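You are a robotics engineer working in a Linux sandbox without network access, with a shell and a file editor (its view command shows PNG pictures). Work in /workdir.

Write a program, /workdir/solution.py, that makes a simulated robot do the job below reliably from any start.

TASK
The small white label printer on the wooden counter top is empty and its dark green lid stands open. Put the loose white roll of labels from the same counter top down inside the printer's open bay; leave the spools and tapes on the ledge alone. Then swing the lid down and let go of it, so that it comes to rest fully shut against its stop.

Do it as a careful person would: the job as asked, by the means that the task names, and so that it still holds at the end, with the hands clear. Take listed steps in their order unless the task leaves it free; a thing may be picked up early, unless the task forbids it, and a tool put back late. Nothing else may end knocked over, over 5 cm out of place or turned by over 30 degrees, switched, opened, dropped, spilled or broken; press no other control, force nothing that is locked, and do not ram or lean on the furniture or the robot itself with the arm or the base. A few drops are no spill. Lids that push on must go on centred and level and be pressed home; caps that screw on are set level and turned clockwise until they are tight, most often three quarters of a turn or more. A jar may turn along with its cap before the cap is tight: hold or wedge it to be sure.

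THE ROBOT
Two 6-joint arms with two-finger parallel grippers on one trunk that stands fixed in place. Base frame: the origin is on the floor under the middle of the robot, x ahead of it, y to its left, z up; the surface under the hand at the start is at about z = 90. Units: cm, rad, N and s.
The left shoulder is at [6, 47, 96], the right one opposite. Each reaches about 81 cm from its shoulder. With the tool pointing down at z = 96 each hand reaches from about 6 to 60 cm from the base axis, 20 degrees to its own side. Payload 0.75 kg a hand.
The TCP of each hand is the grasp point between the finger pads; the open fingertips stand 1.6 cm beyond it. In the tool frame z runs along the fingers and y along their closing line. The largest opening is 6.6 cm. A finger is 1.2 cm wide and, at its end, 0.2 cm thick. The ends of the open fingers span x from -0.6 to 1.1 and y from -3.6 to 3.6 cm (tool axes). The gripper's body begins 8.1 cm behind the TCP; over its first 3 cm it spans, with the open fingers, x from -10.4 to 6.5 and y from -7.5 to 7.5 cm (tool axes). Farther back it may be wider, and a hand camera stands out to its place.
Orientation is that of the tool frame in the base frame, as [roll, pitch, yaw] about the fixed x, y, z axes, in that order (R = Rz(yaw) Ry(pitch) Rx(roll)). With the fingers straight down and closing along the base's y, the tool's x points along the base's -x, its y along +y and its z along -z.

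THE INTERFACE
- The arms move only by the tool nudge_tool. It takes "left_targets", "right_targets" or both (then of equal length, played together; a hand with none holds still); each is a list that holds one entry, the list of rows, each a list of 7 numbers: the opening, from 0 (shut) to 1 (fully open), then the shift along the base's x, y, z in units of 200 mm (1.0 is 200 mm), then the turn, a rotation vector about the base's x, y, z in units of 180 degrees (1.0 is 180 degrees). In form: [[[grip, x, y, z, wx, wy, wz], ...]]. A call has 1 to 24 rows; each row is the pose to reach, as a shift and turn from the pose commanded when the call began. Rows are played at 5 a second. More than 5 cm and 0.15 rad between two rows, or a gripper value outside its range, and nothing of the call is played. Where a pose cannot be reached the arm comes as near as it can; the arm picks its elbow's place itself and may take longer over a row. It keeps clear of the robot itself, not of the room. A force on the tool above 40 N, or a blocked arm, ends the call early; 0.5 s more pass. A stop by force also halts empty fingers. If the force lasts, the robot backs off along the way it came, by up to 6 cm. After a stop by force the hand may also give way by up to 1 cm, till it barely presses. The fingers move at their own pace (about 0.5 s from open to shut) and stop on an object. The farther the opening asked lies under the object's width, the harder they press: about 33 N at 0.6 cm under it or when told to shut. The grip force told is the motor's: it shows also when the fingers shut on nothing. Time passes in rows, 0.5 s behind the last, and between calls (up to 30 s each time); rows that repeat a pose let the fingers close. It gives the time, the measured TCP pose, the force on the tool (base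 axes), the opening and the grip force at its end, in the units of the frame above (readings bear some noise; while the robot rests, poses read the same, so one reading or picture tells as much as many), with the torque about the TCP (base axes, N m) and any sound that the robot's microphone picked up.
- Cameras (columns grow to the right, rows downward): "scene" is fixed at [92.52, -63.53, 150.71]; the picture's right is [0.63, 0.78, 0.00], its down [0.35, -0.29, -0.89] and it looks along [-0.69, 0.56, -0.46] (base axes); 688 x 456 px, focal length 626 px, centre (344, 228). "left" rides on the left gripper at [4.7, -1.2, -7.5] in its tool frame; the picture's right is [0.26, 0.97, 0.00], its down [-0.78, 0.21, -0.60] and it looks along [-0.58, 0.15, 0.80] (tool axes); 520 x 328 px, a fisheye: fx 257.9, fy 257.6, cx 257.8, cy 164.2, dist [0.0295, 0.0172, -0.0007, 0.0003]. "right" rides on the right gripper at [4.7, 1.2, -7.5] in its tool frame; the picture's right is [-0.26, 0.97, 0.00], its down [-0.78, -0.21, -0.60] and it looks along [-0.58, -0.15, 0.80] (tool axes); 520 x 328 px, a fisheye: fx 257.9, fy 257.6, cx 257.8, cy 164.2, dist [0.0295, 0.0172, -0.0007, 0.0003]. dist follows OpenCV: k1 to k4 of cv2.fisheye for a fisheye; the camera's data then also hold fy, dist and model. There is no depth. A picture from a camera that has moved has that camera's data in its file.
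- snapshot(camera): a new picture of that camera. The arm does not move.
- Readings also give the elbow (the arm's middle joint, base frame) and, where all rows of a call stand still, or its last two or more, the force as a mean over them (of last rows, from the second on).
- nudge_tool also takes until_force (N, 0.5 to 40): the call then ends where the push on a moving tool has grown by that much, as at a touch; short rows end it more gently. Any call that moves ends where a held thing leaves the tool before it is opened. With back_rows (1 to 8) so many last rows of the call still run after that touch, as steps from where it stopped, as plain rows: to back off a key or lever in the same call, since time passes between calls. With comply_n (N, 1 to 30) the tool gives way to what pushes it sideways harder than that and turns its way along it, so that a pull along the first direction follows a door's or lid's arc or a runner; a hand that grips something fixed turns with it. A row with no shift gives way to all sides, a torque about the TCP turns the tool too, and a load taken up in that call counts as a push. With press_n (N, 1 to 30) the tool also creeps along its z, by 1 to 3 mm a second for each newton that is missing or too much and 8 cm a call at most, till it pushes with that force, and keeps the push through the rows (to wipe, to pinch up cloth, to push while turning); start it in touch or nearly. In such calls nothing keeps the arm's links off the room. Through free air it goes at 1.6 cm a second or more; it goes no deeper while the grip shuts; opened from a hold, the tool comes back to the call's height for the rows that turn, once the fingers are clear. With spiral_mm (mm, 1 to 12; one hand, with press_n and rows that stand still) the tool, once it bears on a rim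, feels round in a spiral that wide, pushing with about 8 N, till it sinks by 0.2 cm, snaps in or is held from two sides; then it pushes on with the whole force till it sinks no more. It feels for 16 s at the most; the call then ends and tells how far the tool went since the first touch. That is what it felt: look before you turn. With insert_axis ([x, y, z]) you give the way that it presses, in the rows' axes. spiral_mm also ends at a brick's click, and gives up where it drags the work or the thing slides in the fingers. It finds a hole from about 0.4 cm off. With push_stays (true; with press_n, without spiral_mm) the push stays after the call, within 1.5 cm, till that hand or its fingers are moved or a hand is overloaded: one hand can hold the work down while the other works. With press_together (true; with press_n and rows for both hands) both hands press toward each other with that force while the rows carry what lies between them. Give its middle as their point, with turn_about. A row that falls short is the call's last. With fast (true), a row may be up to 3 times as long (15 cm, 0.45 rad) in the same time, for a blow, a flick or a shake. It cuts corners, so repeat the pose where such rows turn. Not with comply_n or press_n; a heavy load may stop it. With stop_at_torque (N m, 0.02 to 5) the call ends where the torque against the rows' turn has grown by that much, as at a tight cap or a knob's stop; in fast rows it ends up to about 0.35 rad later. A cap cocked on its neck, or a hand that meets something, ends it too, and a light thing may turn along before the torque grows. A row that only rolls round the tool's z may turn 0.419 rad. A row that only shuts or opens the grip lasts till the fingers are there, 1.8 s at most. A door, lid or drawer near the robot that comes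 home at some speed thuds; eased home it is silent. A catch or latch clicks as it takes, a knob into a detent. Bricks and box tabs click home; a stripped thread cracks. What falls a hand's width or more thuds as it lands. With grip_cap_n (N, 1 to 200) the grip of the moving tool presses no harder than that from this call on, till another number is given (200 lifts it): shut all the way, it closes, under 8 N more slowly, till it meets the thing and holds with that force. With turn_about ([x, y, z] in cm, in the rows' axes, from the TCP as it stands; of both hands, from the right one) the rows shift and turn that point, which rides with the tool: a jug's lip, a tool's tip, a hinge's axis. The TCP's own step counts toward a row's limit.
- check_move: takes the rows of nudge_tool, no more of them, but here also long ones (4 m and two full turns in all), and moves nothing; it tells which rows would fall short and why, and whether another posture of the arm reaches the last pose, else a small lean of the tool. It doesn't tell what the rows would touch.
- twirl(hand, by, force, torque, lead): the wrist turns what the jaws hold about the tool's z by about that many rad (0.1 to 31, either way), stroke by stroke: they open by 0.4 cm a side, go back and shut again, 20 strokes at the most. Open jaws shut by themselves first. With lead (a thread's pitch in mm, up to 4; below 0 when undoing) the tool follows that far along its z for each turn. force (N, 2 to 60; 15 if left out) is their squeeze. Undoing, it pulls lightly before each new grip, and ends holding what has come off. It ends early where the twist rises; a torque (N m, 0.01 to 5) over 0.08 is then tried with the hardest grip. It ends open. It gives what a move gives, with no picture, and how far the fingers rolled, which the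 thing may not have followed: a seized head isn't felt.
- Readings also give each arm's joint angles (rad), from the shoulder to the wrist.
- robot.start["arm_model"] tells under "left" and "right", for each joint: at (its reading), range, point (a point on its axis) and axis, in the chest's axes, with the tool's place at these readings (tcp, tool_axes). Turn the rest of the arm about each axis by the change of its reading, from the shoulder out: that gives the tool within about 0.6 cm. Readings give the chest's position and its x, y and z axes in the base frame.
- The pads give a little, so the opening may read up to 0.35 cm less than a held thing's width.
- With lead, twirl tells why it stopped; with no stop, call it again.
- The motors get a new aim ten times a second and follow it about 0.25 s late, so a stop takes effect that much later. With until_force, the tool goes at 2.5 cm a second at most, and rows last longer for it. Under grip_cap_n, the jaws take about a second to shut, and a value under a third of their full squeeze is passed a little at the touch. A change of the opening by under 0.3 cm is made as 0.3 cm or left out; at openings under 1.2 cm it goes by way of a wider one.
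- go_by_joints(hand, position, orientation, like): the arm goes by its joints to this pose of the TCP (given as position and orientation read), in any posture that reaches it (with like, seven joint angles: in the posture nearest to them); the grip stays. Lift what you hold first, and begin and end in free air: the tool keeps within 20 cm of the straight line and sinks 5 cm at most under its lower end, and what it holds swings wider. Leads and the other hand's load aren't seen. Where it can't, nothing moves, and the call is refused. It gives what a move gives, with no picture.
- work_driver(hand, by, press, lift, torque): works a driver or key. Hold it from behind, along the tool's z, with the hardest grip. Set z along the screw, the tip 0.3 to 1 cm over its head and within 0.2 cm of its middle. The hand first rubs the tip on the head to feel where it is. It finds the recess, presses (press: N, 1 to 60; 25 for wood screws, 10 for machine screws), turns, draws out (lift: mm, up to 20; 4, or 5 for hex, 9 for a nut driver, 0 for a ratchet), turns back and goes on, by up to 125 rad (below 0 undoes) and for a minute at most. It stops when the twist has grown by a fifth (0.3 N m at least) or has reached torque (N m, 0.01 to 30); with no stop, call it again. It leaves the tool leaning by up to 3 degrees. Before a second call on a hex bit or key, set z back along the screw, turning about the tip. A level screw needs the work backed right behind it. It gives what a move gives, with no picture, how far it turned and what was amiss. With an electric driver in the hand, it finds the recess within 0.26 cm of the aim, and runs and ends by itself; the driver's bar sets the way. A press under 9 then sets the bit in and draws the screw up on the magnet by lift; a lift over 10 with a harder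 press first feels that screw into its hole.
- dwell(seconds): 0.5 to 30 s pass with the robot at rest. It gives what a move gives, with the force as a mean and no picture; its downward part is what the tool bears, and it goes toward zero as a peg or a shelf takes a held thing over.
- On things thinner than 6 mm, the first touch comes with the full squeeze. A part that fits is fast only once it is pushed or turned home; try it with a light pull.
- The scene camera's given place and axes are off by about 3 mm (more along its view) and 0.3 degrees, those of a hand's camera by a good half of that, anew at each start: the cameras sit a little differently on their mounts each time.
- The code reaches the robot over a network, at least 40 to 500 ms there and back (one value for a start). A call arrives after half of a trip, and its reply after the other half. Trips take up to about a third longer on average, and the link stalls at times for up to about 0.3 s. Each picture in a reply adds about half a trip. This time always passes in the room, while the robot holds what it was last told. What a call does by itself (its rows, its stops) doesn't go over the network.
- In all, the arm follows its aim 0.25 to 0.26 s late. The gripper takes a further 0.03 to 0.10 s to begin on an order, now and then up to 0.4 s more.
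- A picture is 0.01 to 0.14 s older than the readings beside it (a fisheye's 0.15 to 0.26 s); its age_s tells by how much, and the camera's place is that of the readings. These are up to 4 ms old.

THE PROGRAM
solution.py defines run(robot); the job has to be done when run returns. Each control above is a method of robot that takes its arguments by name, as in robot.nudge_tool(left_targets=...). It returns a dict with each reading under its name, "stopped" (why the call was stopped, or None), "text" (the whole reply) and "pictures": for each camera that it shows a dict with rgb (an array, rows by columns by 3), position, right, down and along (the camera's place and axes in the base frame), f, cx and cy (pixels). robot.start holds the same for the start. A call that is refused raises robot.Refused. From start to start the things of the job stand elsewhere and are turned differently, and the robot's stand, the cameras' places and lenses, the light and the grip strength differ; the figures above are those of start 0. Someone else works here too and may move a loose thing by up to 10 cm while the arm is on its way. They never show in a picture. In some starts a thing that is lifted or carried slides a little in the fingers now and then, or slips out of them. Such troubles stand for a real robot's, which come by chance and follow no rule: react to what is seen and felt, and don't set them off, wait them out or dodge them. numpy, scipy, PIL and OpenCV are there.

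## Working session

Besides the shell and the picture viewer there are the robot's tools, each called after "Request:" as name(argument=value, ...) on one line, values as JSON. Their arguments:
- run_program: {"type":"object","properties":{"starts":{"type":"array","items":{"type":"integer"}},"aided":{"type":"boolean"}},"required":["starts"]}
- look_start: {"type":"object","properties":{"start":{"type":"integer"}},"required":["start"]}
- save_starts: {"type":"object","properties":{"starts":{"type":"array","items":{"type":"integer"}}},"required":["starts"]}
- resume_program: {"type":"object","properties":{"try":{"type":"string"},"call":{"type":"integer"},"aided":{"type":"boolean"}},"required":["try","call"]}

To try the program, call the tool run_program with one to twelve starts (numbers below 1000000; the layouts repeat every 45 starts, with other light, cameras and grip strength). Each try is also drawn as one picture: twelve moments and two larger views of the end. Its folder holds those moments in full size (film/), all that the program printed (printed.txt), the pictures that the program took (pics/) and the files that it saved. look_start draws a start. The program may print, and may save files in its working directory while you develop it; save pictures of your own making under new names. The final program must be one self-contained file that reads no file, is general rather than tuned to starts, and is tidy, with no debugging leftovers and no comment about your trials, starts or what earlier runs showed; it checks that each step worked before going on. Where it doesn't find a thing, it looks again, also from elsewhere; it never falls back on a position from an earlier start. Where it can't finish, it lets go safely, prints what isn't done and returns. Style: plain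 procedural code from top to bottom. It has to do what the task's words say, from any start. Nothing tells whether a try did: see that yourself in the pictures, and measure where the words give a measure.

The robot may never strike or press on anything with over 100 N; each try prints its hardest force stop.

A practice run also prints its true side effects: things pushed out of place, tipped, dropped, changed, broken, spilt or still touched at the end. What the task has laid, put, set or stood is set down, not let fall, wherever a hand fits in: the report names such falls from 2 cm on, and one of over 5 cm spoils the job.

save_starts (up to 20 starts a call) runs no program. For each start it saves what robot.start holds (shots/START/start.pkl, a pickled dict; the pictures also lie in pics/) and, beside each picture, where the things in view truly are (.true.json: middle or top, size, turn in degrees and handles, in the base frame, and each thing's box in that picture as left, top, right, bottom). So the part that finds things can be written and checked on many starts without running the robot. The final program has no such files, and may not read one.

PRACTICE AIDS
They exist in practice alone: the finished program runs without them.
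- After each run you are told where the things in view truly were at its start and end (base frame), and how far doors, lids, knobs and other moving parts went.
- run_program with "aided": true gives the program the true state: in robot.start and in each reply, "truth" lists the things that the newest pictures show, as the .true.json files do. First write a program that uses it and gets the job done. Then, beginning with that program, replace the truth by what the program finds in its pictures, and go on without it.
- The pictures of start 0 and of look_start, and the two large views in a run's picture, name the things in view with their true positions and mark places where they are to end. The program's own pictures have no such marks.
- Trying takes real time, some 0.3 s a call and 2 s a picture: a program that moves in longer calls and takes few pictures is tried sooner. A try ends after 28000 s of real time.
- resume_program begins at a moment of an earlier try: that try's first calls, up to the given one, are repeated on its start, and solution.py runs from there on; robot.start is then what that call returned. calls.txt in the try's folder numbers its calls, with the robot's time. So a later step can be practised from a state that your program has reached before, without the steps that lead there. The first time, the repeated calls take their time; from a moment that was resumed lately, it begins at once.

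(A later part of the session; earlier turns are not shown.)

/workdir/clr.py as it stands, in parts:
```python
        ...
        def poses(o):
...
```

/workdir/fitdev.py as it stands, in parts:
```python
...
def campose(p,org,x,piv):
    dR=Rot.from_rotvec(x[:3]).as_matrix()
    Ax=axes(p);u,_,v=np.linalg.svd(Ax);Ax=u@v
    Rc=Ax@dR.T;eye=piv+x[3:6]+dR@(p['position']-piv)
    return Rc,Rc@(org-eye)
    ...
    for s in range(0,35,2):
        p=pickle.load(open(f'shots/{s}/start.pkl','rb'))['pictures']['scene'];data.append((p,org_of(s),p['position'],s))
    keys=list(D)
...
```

```bash
cd /workdir; cat > p1_head.py <<'E'
"""Put the roll of labels into the label printer's bay and shut the lid.

The roll is wider than the gripper opens, so it is pinched by its wall, with one finger in its core.
The hands' readings are off by some millimetres and degrees; a model of the printer, fitted to a hand's
picture, tells by how much. Units are cm and rad. Printer frame: the origin is on the counter under the
middle of the bay, x points to the hinge, z up.
"""
import cv2
import numpy as np
from scipy.ndimage import gaussian_filter1d, map_coordinates
from scipy.optimize import least_squares
from scipy.spatial import ConvexHull
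from scipy.spatial.transform import Rotation

UP = np.array([0.0, 0.0, 1.0])
SIDE = {"left": 1, "right": -1}
COUNTER_Z = 90.0

FULL_OPENING = 6.6
FINGERTIP = np.array([0.4, 0.0, 1.6])       # tool frame
WRIST_BEHIND_TCP = 20.0
WRIST_REACH = 59.7                          # from the shoulder, with the elbow still a little bent

ROLL_RADIUS, CORE_RADIUS, ROLL_HEIGHT = 3.6, 1.28, 5.5
ROLL_WALL = 2.45                            # the opening that reads when the wall is pinched
PINCH_LEAN = np.radians(18)                 # of the tool against the roll's axis
PINCH_REACH = 66.5                          # from the shoulder, with the roll about upright

BAY_HALF = np.array([5.39, 5.88])
BAY_FLOOR, BAY_RIM, BAY_WALL = 1.3, 8.65, 0.64
HINGE = np.array([6.2, 0.0, 9.3])
LID_OPEN = np.radians(98)


class GiveUp(Exception):
    """The job can't be finished; the text says what is left undone."""


# ---------------------------------------------------------------- geometry

def unit(vector):
    return vector / np.linalg.norm(vector, axis=-1, keepdims=True)


def turn(rotation_vector):
    return Rotation.from_rotvec(rotation_vector).as_matrix()


def heading(angle):
    return np.array([np.cos(angle), np.sin(angle), 0.0])


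def tool_axes(azimuth, lean):
    """The fingers point down, swung out toward the azimuth by lean; the closing line is level."""
    return turn(azimuth * UP) @ turn([0, -lean, 0]) @ np.diag([-1.0, 1.0, -1.0])


def circle(centre, normal, radii, count):
    """Points on circles round one centre, as [radius, angle, xyz]."""
    first = unit(np.cross(normal, np.eye(3)[np.argmin(np.abs(normal))]))
    angles = np.arange(count) * 2 * np.pi / count
    spokes = np.outer(np.cos(angles), first) + np.outer(np.sin(angles), np.cross(normal, first))
    return centre + np.multiply.outer(np.atleast_1d(radii), spokes)


def box(x_range, half_width, z_range):
    return np.array([[x, y, z] for x in x_range for y in (-half_width, half_width) for z in z_range])


def rounded_box(half, radius, heights):
    corner = [half - radius + radius * heading(angle)[:2] for angle in (0, np.pi / 4, np.pi / 2)]
    return np.array([[sx * x, sy * y, z] for sx in (-1, 1) for sy in (-1, 1) for x, y in corner for z in heights])


def swing(points, angle):
    """Open points of the lid by an angle, in the printer frame."""
    return HINGE + (points - HINGE) @ turn([0, angle, 0]).T


def printer_parts(lid_angle):
    """The printer's convex parts by name, each with its look and its corners."""
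    button = [circle(np.array([-8.4, -4.1, z]), UP, 0.95, 12)[0] for z in (7.9, 8.2)]
    return {
        "body": ("white", rounded_box(BAY_HALF + BAY_WALL, 1.19, (0.2, BAY_RIM))),
        "mouth": ("shade", rounded_box(BAY_HALF, 0.89, (BAY_RIM,))),
        "front": ("white", box((-10.46, -6.12), 6.49, (0.2, 7.61))),
        "button": ("green", np.vstack(button)),
        "tray": ("dark", box((-15.84, -10.46), 5.37, (0.2, 3.09))),
        "lid": ("green", swing(box((-5.8, 5.9), 6.35, (8.37, 9.0)), lid_angle)),
        "tab": ("green", swing(box((-7.0, -5.8), 1.13, (8.47, 9.08)), lid_angle)),
    }


def roll_points(face, axis):
    """Points on the roll's side, given the middle of a face and the axis out of that face."""
    return np.vstack([circle(face - depth * axis, axis, ROLL_RADIUS, 24)[0]
                      for depth in np.linspace(0, ROLL_HEIGHT, 5)])


def finger_points(side, opening):
    """Points on the edges of one wedge-shaped finger, in the tool frame."""
    back = np.linspace(0, 8.4, 22)
    thickness = np.interp(back, [0, 1.6, 3.6, 6.1], [0.2, 0.8, 1.45, 2.2])
    edges = (np.maximum(-0.2 - 0.47 * back, -3.2), np.minimum(1.0 + 0.21 * back, 2.8))
    return np.vstack([np.c_[x, side * (opening / 2 + depth), FINGERTIP[2] - back]
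                      for x in edges for depth in (0 * back, thickness)])


def gripper_points(opening):
    """Points on the fingers, the rail, the camera and the bracket, in the tool frame."""
    rail = [[x, y, z] for x in (-2.5, 2.2) for y in np.linspace(-7.7, 7.7, 9) for z in (-7, -10)]
    fittings = [[x, y, z] for x, z in ((5.6, -7), (6.5, -8.4), (-10.4, -12), (-9.8, -9.6), (-7, -9.2))
                for y in (-2.4, 0, 2.4)]
    return np.vstack([finger_points(1, opening), finger_points(-1, opening), rail, fittings])


def from_printer(job, points):
    x, y, yaw = job["printer"]
    return np.asarray(points) @ turn(yaw * UP).T + [x, y, COUNTER_Z]


def to_printer(job, points):
    x, y, yaw = job["printer"]
    return (np.asarray(points) - [x, y, COUNTER_Z]) @ turn(yaw * UP)


def printer_clearance(job, points):
    """The least distance of points in the base frame from the printer; below zero inside it."""
    def from_box(local, centre, half):
        excess = np.abs(local - centre) - half
        return np.linalg.norm(np.maximum(excess, 0), axis=1) + np.minimum(excess.max(axis=1), 0)

    local = to_printer(job, points)
    body = from_box(local, [0, 0, 0], [*(BAY_HALF + BAY_WALL), BAY_RIM])
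    bay = from_box(local, [0, 0, 20], [*BAY_HALF, 20])
    return min(np.maximum(body, -bay).min(),
               from_box(local, [-8.3, 0, 0], [2.2, 6.5, 8.3]).min(),
               from_box(local, [-13.1, 0, 0], [2.8, 5.4, 3.1]).min(),
               from_box(swing(local, -job["lid"]), [-0.5, 0, 8.9], [6.5, 6.4, 0.55]).min())


E
cat > p2_move.py <<'E'
# ---------------------------------------------------------------- moving

def read_pose(job, hand):
    now = job["now"]
    return np.array(now[hand + "_position"]), Rotation.from_euler("xyz", now[hand + "_orientation"]).as_matrix()


def tool_pose(job, hand):
    """Where the tool is: its reading, put right by the error that was last seen."""
    position, axes = read_pose(job, hand)
    error = job["error"][hand]
    return position + error[3:], turn(error[:3]) @ axes


def opening(job, hand):
    return job["now"][hand + "_gripper_width"]


def bearing(job, hand, point):
    """The azimuth and the level distance of a point from the hand's shoulder."""
    x, y = (point - job["shoulder"][hand])[:2]
    return np.arctan2(y, x), np.hypot(x, y)


def within_reach(job, hand, position, axes):
    error = job["error"][hand]
    wrist = position - error[3:] - WRIST_BEHIND_TCP * turn(-error[:3]) @ axes[:, 2]
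    return np.linalg.norm(wrist - job["shoulder"][hand]) < WRIST_REACH


def lean_to_reach(job, hand, point, axes, anchor=(0, 0, 0)):
    """The pose that brings the anchor (tool frame) to the point, leaning out no more than the arm needs."""
    hinge_line = np.cross(heading(bearing(job, hand, point)[0]), UP)
    for lean in np.radians(np.arange(0, 60, 0.5)):
        leaned = turn(lean * hinge_line) @ axes
        if within_reach(job, hand, point - leaned @ anchor, leaned):
            break
    return point - leaned @ anchor, leaned


def play(job, hand, rows):
    job["now"] = job["robot"].nudge_tool(**{hand + "_targets": [np.array(rows, float).tolist()]})
    return not job["now"]["stopped"]


def glide(job, hand, poses, step=3.0):
    """Lead the tool through the poses, by at most step cm a row. False if the arm was stopped."""
    path = [tool_pose(job, hand)]
    for position, axes in poses:
        start, start_axes = path[-1]
        twist = Rotation.from_matrix(axes @ start_axes.T).as_rotvec()
        count = int(np.ceil(max(np.linalg.norm(position - start) / step, np.linalg.norm(twist) / 0.12, 0.5)))
        path += [(start + share * (position - start), turn(share * twist) @ start_axes)
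                 for share in np.arange(1, count + 1) / count]
    path.append(path[-1])
    to_readings = turn(-job["error"][hand][:3])
    for first in range(0, len(path) - 1, 24):
        start, start_axes = path[first]
        rows = [[job["grip"][hand], *(position - start) / 20,
                 *to_readings @ Rotation.from_matrix(axes @ start_axes.T).as_rotvec() / np.pi]
                for position, axes in path[first + 1:first + 25]]
        if not play(job, hand, rows):
            return False
    return True


def miss(job, hand, position):
    return np.linalg.norm(tool_pose(job, hand)[0] - position)


def go(job, hand, poses, step=3.0, within=0.5):
    """Glide through the poses, then make up for what the soft joints lag behind the last one."""
    moved = glide(job, hand, poses, step)
    for _ in range(4):
        if not moved or miss(job, hand, poses[-1][0]) < within:
            break
        moved = glide(job, hand, poses[-1:], step)
    return moved


def shift(job, hand, by, step=3.0, within=0.5):
    position, axes = tool_pose(job, hand)
    return go(job, hand, [lean_to_reach(job, hand, position + by, axes)], step, within)


def set_grip(job, hand, width):
    job["grip"][hand] = width / FULL_OPENING
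    return play(job, hand, [[job["grip"][hand], 0, 0, 0, 0, 0, 0]] * 3)


E
cat > p3_see.py <<'E'
# ---------------------------------------------------------------- pictures

def project(view, points):
    """The pixels of points in the camera's frame."""
    x, y, z = np.moveaxis(points, -1, 0)
    if view.get("model") == "fisheye":
        radius = np.hypot(x, y) + 1e-9
        angle = np.arctan2(radius, z)
        scale = angle * np.polyval([*view["dist"][::-1], 1], angle ** 2) / radius
    else:
        scale = 1 / np.maximum(z, 1e-3)
    return np.stack([view["cx"] + view["f"] * scale * x, view["cy"] + view.get("fy", view["f"]) * scale * y], -1)


def sight_lines(view, pixels):
    """The unit directions of pixels in the camera's frame."""
    plane = (pixels - [view["cx"], view["cy"]]) / [view["f"], view.get("fy", view["f"])]
    if view.get("model") != "fisheye":
        return unit(np.c_[plane, np.ones(len(plane))])
    bent = np.linalg.norm(plane, axis=1) + 1e-9
    angle = bent
    for _ in range(10):
        angle = bent / np.polyval([*view["dist"][::-1], 1], angle ** 2)
    return np.c_[plane * (np.sin(angle) / bent)[:, None], np.cos(angle)]


def camera_pose(view, error):
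    """The camera's place and its axes (as columns), for an error of the pose that was read."""
    rotation = turn(error[:3])
    return view["pivot"] + error[3:6] + rotation @ (view["position"] - view["pivot"]), rotation @ view["axes"]


def pixels_of(view, points):
    place, axes = camera_pose(view, view["error"])
    return project(view, (points - place) @ axes)


def sample(image, pixels, outside=None):
    """The image's values at the pixels; beyond its border the nearest ones, or the given value."""
    return map_coordinates(image, [pixels[..., 1], pixels[..., 0]], order=1,
                           mode="nearest" if outside is None else "constant", cval=outside or 0)


def hide(view, points):
    """Mark the outline of a convex thing as hiding what lies behind it."""
    hull = cv2.convexHull(np.round(np.clip(pixels_of(view, points), -2000, 2000)).astype(np.int32))
    cv2.fillConvexPoly(view["hidden"], hull, 1.0)
    cv2.polylines(view["hidden"], [hull], True, 1.0, 9)


def make_view(job, camera, picture):
    """A picture with its camera's pose, the maps in which each look stands out and what the fingers hide."""
    view = dict(picture, camera=camera, error=job["error"][camera], pivot=np.array(picture["position"]))
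    view["axes"] = Rotation.from_matrix(np.array([picture[k] for k in ("right", "down", "along")]).T).as_matrix()
    view["colours"] = red, green, blue = cv2.split(cv2.GaussianBlur(picture["rgb"].astype(np.float32), (0, 0), 0.7))
    view["looks"] = {"white": 1.5 * (blue - red) / (blue + red + 60) + blue / 1000,
                     "dark": (0.3 * blue - red) / 365,
                     "green": (green - red) / (green + red + 40) - red / 1000,
                     "shade": -blue / 320}
    view["hidden"] = np.zeros_like(red)
    if camera in SIDE:
        view["pivot"] = read_pose(job, camera)[0]
        position, axes = tool_pose(job, camera)
        for side in (1, -1):
            finger = finger_points(side, opening(job, camera))
            for piece in (finger[:, 2] > -3.3, finger[:, 2] < -2.7):
                hide(view, position + finger[piece] @ axes.T)
    return view


def look(job, camera):
    if camera in SIDE:
        job["now"] = job["robot"].dwell(seconds=0.5)
    return make_view(job, camera, job["robot"].snapshot(camera=camera)["pictures"][camera])


# ---------------------------------------------------------------- seeing the printer
# A guess holds ten numbers: the camera's error (turn, shift), the printer's x, y and yaw, and the lid's angle.

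def printer_in_camera(view, guess):
    """The rotation and shift that take the printer frame into the camera's."""
    place, axes = camera_pose(view, guess)
    return axes.T @ turn(guess[8] * UP), axes.T @ (np.array([guess[6], guess[7], COUNTER_Z]) - place)


def part_outline(view, corners, rotation, offset, spacing):
    """Points along a convex part's outline, their pixels, their outward normals and the outline's polygon."""
    seen = corners @ rotation.T + offset
    middle = unit(seen.mean(axis=0))
    across = unit(np.cross(middle, [0, 1, 0]))
    flat = np.c_[seen @ across, seen @ np.cross(middle, across)] / np.maximum(seen @ middle, 0.1)[:, None]
    ring = corners[ConvexHull(flat, qhull_options="QJ").vertices]
    points, ahead, polygon = [], [], []
    for start, end in zip(ring, np.roll(ring, -1, axis=0)):
        count = max(1, round(np.linalg.norm(end - start) / spacing))
        along = start + np.outer((np.arange(count) + 0.5) / count, end - start)
        points += [along]
        ahead += [along + 0.01 * (end - start)]
        polygon += [[start], along]
    pixels, ahead, polygon = (project(view, np.vstack(p) @ rotation.T + offset) for p in (points, ahead, polygon))
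    return np.vstack(points), pixels, unit((ahead - pixels)[:, ::-1] * [1, -1] + 1e-12), polygon


def printer_edges(view, guess, spacing):
    """The printer's edges that the guess shows, part by part: name, look, points, pixels, outward normals."""
    rotation, offset = printer_in_camera(view, guess)
    eye = -rotation.T @ offset
    parts = printer_parts(guess[9])
    groups = [["tray"], ["front", "button"], ["body", "mouth"]]
    order = sum([groups[i] for i in ((2, 1, 0) if eye[0] < -10.4 else (2, 0, 1) if eye[0] < -6.1 else (0, 1, 2))], [])
    code = {"white": 1, "shade": 2, "dark": 3, "green": 4}
    labels = np.zeros(view["hidden"].shape, np.uint8)
    outlines = []
    for name in order + ["lid", "tab"]:
        kind, corners = parts[name]
        points, pixels, normals, polygon = part_outline(view, corners, rotation, offset, spacing)
        cv2.fillPoly(labels, [np.round(8 * np.clip(polygon, -2000, 2000)).astype(np.int32)], code[kind], shift=3)
        outlines.append((name, kind, points, pixels, normals))
    edges = []
    for name, kind, points, pixels, normals in outlines:
        inner, outer = (sample(labels, np.round(pixels + away * normals), 99) for away in (-2, 2))
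        if kind == "white":
            shown = np.isin(inner, (code["white"], code["shade"])) & (outer == 0)
        else:
            shown = (inner == code[kind]) & ~np.isin(outer, (code[kind], code["green"], 99))
        shown &= (points[:, 2] > 0.6) & (sample(view["hidden"], pixels) < 0.5)
        edges.append((name, kind, points[shown], pixels[shown], normals[shown]))
    return edges


def edge_contrast(view, kind, pixels, normals, away):
    """How much more a part's look stands out inside its edge than outside, summed for each set of pixels."""
    inner, outer = (sample(view["looks"][kind], pixels + side * away * normals) for side in (-1, 1))
    return (np.clip(inner - outer, -0.1, 0.2) * (1 - sample(view["hidden"], pixels, 1))).sum(axis=-1)


def refine_printer(view, guess, spread):
    """Fit the printer's edges; spread is the trust in each number. Gives the share of edges that agree, too."""
    fit, share = guess.copy(), 0.0
    for width in (12, 8, 5, 3, 2.5) if view["camera"] in SIDE else (5, 4, 3, 2.5):
        steps = np.arange(-width - 1, width + 1.01, 0.5)
        edges = printer_edges(view, fit, 0.5)
        matches = []
        for name, kind, points, pixels, normals in edges:
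            lines = pixels[:, None] + steps[:, None] * normals[:, None]
            drop = -2 * gaussian_filter1d(sample(view["looks"][kind], lines), 1.6, axis=1, order=1, mode="nearest")
            drop *= sample(view["hidden"], lines) < 0.5
            best = (drop * np.exp(-0.5 * (steps / width) ** 2))[:, 1:-1].argmax(axis=1) + 1
            before, peak, after = (drop[np.arange(len(best)), best + k] for k in (-1, 0, 1))
            away = steps[best] + np.clip(0.25 * (before - after) / np.minimum(before - 2 * peak + after, -1e-9), -1, 1)
            found = (peak > 0.012) & (peak >= before) & (peak >= after)
            matches.append(np.c_[points, pixels + away[:, None] * normals, normals, np.minimum(peak / 0.04, 1),
                                 np.full(len(peak), name in ("lid", "tab"))][found])
        points, pixels, normals, weights, on_lid = np.split(np.vstack(matches), [3, 5, 7, 8], axis=1)
        if len(points) < 40:
            return guess, 0.0
        lid_angle = fit[9]

        def distances(trial):
            rotation, offset = printer_in_camera(view, trial)
            moved = np.where(on_lid > 0, swing(points, trial[9] - lid_angle), points)
            return ((project(view, moved @ rotation.T + offset) - pixels) * normals).sum(axis=1)

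        softness = max(0.7, width / 4)

        def misfit(change):
            errors = weights[:, 0] * distances(guess + change * spread) / softness
            return np.r_[softness * np.sign(errors) * np.sqrt(np.log1p(errors ** 2)), change]

        fit = guess + spread * least_squares(misfit, (fit - guess) / spread, method="lm", max_nfev=300).x
        share = (np.abs(distances(fit)) < 1).sum() / max(sum(len(edge[2]) for edge in edges), 120)
    return fit, share


def search_printer(view, lid_angle):
    """Look for the printer all over the counter. Gives the best fit and the share of edges that agree."""
    nearby = np.array([[x, y, 0] for x in np.arange(-6, 6.0) for y in np.arange(-6, 6.0)]) + [0.5, 0.5, 0]
    ranked = []
    for x in (44, 56, 68):
        for y in (-24, -12, 0, 12, 24):
            for yaw in np.radians([-30, -15, 0, 15, 30]):
                guess = np.r_[view["error"], x, y, yaw, lid_angle]
                rotation, offset = printer_in_camera(view, guess)
                shifts = (nearby @ turn(yaw * UP))[:, None]
                scores = sum(edge_contrast(view, kind, project(view, (points + shifts) @ rotation.T + offset), normals, 4)
                             for _, kind, points, _, normals in printer_edges(view, guess, 1.5) if kind != "shade")
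                guess[6:8] += nearby[scores.argmax(), :2]
                ranked.append((scores.max(), guess))
    ranked.sort(key=lambda entry: -entry[0])
    camera = [0.06] * 3 + [0.5] * 3 if view["camera"] in SIDE else [0.002] * 3 + [0.1] * 3
    spread = np.array(camera + [5, 5, 0.3, 0.03])
    return max((refine_printer(view, guess, spread) for _, guess in ranked[:4]), key=lambda fit: fit[1])


def register(job, view):
    """Fit the printer where it is known to be, with the lid at any angle: the view's error, and that angle."""
    span = np.arange(-36, 37, 3) if view["camera"] in SIDE else np.arange(-6, 7, 2)
    slides = np.array([[column, row] for column in span for row in span])
    ranked = []
    for lid_angle in {job["lid"], *np.radians([0, 6, 14, 24, 36, 50, 66, 82, 98])}:
        guess = np.r_[view["error"], job["printer"], lid_angle]
        edges = [edge for edge in printer_edges(view, guess, 1.0) if edge[1] != "shade"]
        pixels = np.vstack([edge[3] for edge in edges])
        if len(pixels) < 20:
            continue
        scores = sum(edge_contrast(view, kind, pixels + slides[:, None], normals, 3)
                     for _, kind, _, pixels, normals in edges)
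        place, axes = camera_pose(view, guess)
        seen, expected = sight_lines(view, pixels.mean(axis=0) + [slides[scores.argmax()], [0, 0]]) @ axes.T
        guess[:3] += np.cross(seen, expected)
        guess[3:6] += place - camera_pose(view, guess)[0]
        ranked.append((scores.max(), guess))
    ranked.sort(key=lambda entry: -entry[0])
    camera = [0.1] * 3 + [1.5] * 3 if view["camera"] in SIDE else [0.005] * 3 + [0.3] * 3
    spread = np.array(camera + [1e-3, 1e-3, 1e-4, 0.2])
    fits = [refine_printer(view, guess, spread) for _, guess in ranked[:3]]
    return max(fits, key=lambda fit: fit[1], default=(None, 0.0))


# ---------------------------------------------------------------- seeing the roll

def core_candidates(view, middle, half):
    """Places on the level through the middle where a dark core shows in a pale face, the likeliest first."""
    pitch = 0.2
    x, y = (np.arange(m - h - 3, m + h + 3, pitch) for m, h in zip(middle, half))
    level = np.stack([*np.meshgrid(x, y), np.full((len(y), len(x)), middle[2])], -1)
    pixels = pixels_of(view, level)
    red, green = (sample(colour, pixels) for colour in view["colours"][:2])
    shown = 1 - sample(view["hidden"], pixels, 1)
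    across, along = np.meshgrid(*[np.arange(-15, 16) * pitch] * 2)
    radius, sector = np.hypot(across, along), np.floor(np.arctan2(along, across) * 4 / np.pi) % 8

    def mean(image, region):
        kernel = (region / region.sum()).astype(np.float32)
        seen = cv2.filter2D(shown, -1, kernel)
        return np.where(seen > 0.3, cv2.filter2D(image * shown, -1, kernel) / np.maximum(seen, 0.3), np.nan)

    face = np.array([mean(green, (radius > 1.8) & (radius < 2.9) & (sector == k)) for k in range(8)])
    core = mean(green, radius < 0.9)
    score = np.nan_to_num(np.where(np.isnan(face), 255, face).min(axis=0) - core)
    score *= (np.isfinite(face).sum(axis=0) >= 5) & (mean(red, radius < 0.9) > core - 3)
    score[:15] = score[-15:] = score[:, :15] = score[:, -15:] = 0
    peaks = np.argwhere((score > 30) & (score == cv2.dilate(score, np.ones((15, 15)))))
    return [level[row, column] for row, column in sorted(peaks, key=lambda peak: -score[tuple(peak)])[:4]]


def fit_face(view, face, axis):
    """Fit the rims of the core and the face. Gives the face's middle and axis, or None if they don't fit."""
    place, axes = camera_pose(view, view["error"])
    tilts = circle(np.zeros(3), axis, 1, 4)[0, :2]
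    start = np.r_[face, 0, 0]
    fit = start
    depth = unit(face - place)
    for width in (0.9, 0.6, 0.35, 0.25):
        steps = np.linspace(-width, width, 41)
        rims, radii, shown = [], [], []
        for radius in (CORE_RADIUS, ROLL_RADIUS):
            lines = pixels_of(view, circle(fit[:3], unit(axis + fit[3:] @ tilts), radius + steps, 48))
            slopes = np.array([gaussian_filter1d(sample(colour, lines), 1.5, axis=0, order=1, mode="nearest")
                               for colour in view["colours"]]) / (steps[1] - steps[0])
            strength = slopes[1] if radius == CORE_RADIUS else np.linalg.norm(slopes, axis=0)
            clear = sample(view["hidden"], lines, 1) < 0.5
            best, spokes = (strength * clear).argmax(axis=0), np.arange(48)
            found = (strength[best, spokes] > 40) & (best > 0) & (best < 40) & clear[20]
            rims.append(lines[best, spokes][found])
            radii += [radius] * found.sum()
            shown.append(clear[20].sum())
        if len(radii) < 16:
            return None
        lines, radii = sight_lines(view, np.vstack(rims)) @ axes.T, np.array(radii)

        def misfit(trial):
            normal = unit(axis + trial[3:] @ tilts)
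            hits = place + lines * ((trial[:3] - place) @ normal / (lines @ normal))[:, None]
            trust = 0.01 if view["camera"] in SIDE else 0.3
            return np.r_[np.linalg.norm(hits - trial[:3], axis=1) - radii, 0.1 * trial[3:],
                         trust * (trial[:3] - face) @ depth]

        fit = least_squares(misfit, fit, loss="cauchy", f_scale=width / 6).x
    agree = np.abs(misfit(fit)[:-3]) < 0.04 + 0.5 * np.linalg.norm(fit[:3] - place) / view["f"]
    core, rim = (agree[radii == radius].sum() for radius in (CORE_RADIUS, ROLL_RADIUS))
    if core < 0.4 * shown[0] or rim < 0.3 * shown[1] or core + rim < 20:
        return None
    return fit[:3], unit(axis + fit[3:] @ tilts)


def standing_roll(view, middle, half):
    """The middle of the top face of a roll that stands within half (x, y) of the given place, or None."""
    for candidate in core_candidates(view, middle, half):
        found = fit_face(view, candidate, UP)
        if found and found[1][2] > 0.96 and np.linalg.norm(found[0] - candidate) < 4:
            return found[0]
    return None


E
cat > t1.py <<'E'
import pickle,json,time,sys
exec(open('p1_head.py').read()+open('p2_move.py').read()+open('p3_see.py').read())
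np.set_printoptions(precision=2, suppress=True, linewidth=160)
def truth(s):
    T={}
    for c in ['scene','left','right']:
        for t in json.load(open(f'shots/{s%45}/pics/000_{c}.true.json'))['things']: T.setdefault(t['name'],t)
    return np.array(T['label printer lid']['pivot'][:2])-[6.2,0],np.array(T['label roll']['centre'])
def mkjob(r): return dict(now=r,error={c:np.zeros(6) for c in('left','right','scene')},lid=LID_OPEN)
if __name__=='__main__':
  for s in range(35):
    d=pickle.load(open(f'shots/{s}/start.pkl','rb'));job=mkjob(d);b,c=truth(s);t=time.time()
    v=make_view(job,'scene',d['pictures']['scene']);g,q=search_printer(v,LID_OPEN);v['error']=g[:6]
    f=standing_roll(v,np.array([45,15,95.5]),(22,30))
    print(s,g[6:8]-b,np.degrees(g[8:]),round(q,2),'roll',None if f is None else f-c-[0,0,2.8],len(core_candidates(v,np.array([45,15,95.5]),(22,30))),round(time.time()-t,1))
E
python3 t1.py
```

```text
0 [ 0.95 -0.89] [ 0.46 99.41] 0.71 roll None 1 0.8
1 [0.23 0.59] [ 0.23 99.17] 0.8 roll [-0.24 -0.22 -0.45] 4 0.7
2 [0.85 0.6 ] [ 0.53 98.99] 0.81 roll [0.67 0.55 0.02] 4 0.7
3 [-0.01  0.31] [ 0.08 99.06] 0.6 roll [-0.34 -0.04 -0.11] 2 0.7
4 [ 1.26 -0.57] [-0.   98.94] 0.64 roll None 2 0.7
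5 [0.44 0.32] [ 0.11 98.62] 0.63 roll [0.21 0.16 0.  ] 4 0.7
6 [-0.23  0.29] [  0.49 100.42] 0.6 roll [-0.48  0.04  0.06] 4 0.7
7 [1.08 1.72] [-0.37 98.83] 0.4 roll [ 1.01  1.44 -0.02] 1 0.7
8 [ 0.5  -0.45] [ 0.01 99.05] 0.73 roll None 2 0.7
9 [ 0.89 -1.64] [ 0.49 99.23] 0.8 roll [ 0.78 -1.64 -0.04] 2 0.7
10 [-0.02 -0.86] [ 0.33 99.99] 0.52 roll [-0.25 -0.73 -0.03] 1 0.7
11 [ 0.89 -0.02] [ 0.02 99.06] 0.66 roll [0.73 0.27 0.01] 4 0.7
12 [0.63 0.33] [ 0.14 98.26] 0.71 roll [-0.24 -0.62 -0.67] 3 0.7
13 [0.17 0.1 ] [  0.63 100.11] 0.57 roll [ 0.   -0.03  0.02] 4 0.7
14 [0.24 0.49] [ 0.17 99.33] 0.68 roll [0.15 0.44 0.02] 4 0.7
15 [ 0.46 -0.1 ] [  0.65 100.67] 0.68 roll [-1.04 -1.59 -1.12] 1 0.7
16 [0.56 0.4 ] [ 0.16 98.77] 0.71 roll [ 0.06 -0.09 -0.31] 4 0.7
17 [0.22 0.48] [ 0.27 99.73] 0.73 roll [0.31 0.42 0.05] 2 0.7
18 [0.86 0.73] [ 0.61 98.87] 0.67 roll [-0.03 -0.14 -0.25] 3 0.8
19 [0.79 0.47] [  0.63 100.1 ] 0.74 roll [ 0.35  0.02 -0.05] 4 0.7
20 [0.59 0.72] [ 0.3  98.93] 0.76 roll [ 0.19 -0.19 -0.36] 4 0.7
21 [ 0.54 -0.42] [ 0.42 99.15] 0.83 roll [ 0.44 -0.39 -0.01] 1 0.7
22 [ 0.86 -0.43] [ 0.35 99.34] 0.73 roll [ 0.83 -0.31  0.04] 1 0.7
23 [ 1.29 -1.03] [ 0.19 98.95] 0.63 roll [ 1.26 -1.08 -0.  ] 3 0.7
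24 [ 0.43 -0.69] [ 0.36 98.98] 0.57 roll [ 0.24 -0.5  -0.05] 4 0.7
25 [0.88 0.83] [ 0.63 99.16] 0.75 roll [ 0.19 -0.04 -0.67] 4 0.7
26 [ 0.43 -0.1 ] [ 0.33 99.27] 0.69 roll [-0.7  -1.9  -1.44] 4 0.7
27 [-0.01  0.54] [ 0.15 99.36] 0.75 roll [-0.12  0.38  0.01] 2 0.7
28 [1.06 0.88] [ 0.48 99.34] 0.8 roll [ 0.77  0.58 -0.04] 4 0.7
29 [ 0.65 -0.08] [ 0.66 99.05] 0.76 roll [ 0.38 -0.32 -0.04] 4 0.7
30 [0.39 0.15] [ 0.47 99.31] 0.75 roll [ 0.09 -0.42 -0.22] 3 0.7
31 [0.59 0.65] [ 0.47 98.64] 0.77 roll [0.47 0.42 0.01] 3 0.7
32 [0.81 0.72] [ 0.48 99.  ] 0.72 roll [ 0.4   0.14 -0.01] 3 0.7
33 [-0.01 -0.11] [ 0.59 98.88] 0.7 roll None 0 0.6
34 [ 0.82 -0.07] [ 0.72 99.21] 0.76 roll [ 0.06 -0.57 -0.44] 4 0.7
```

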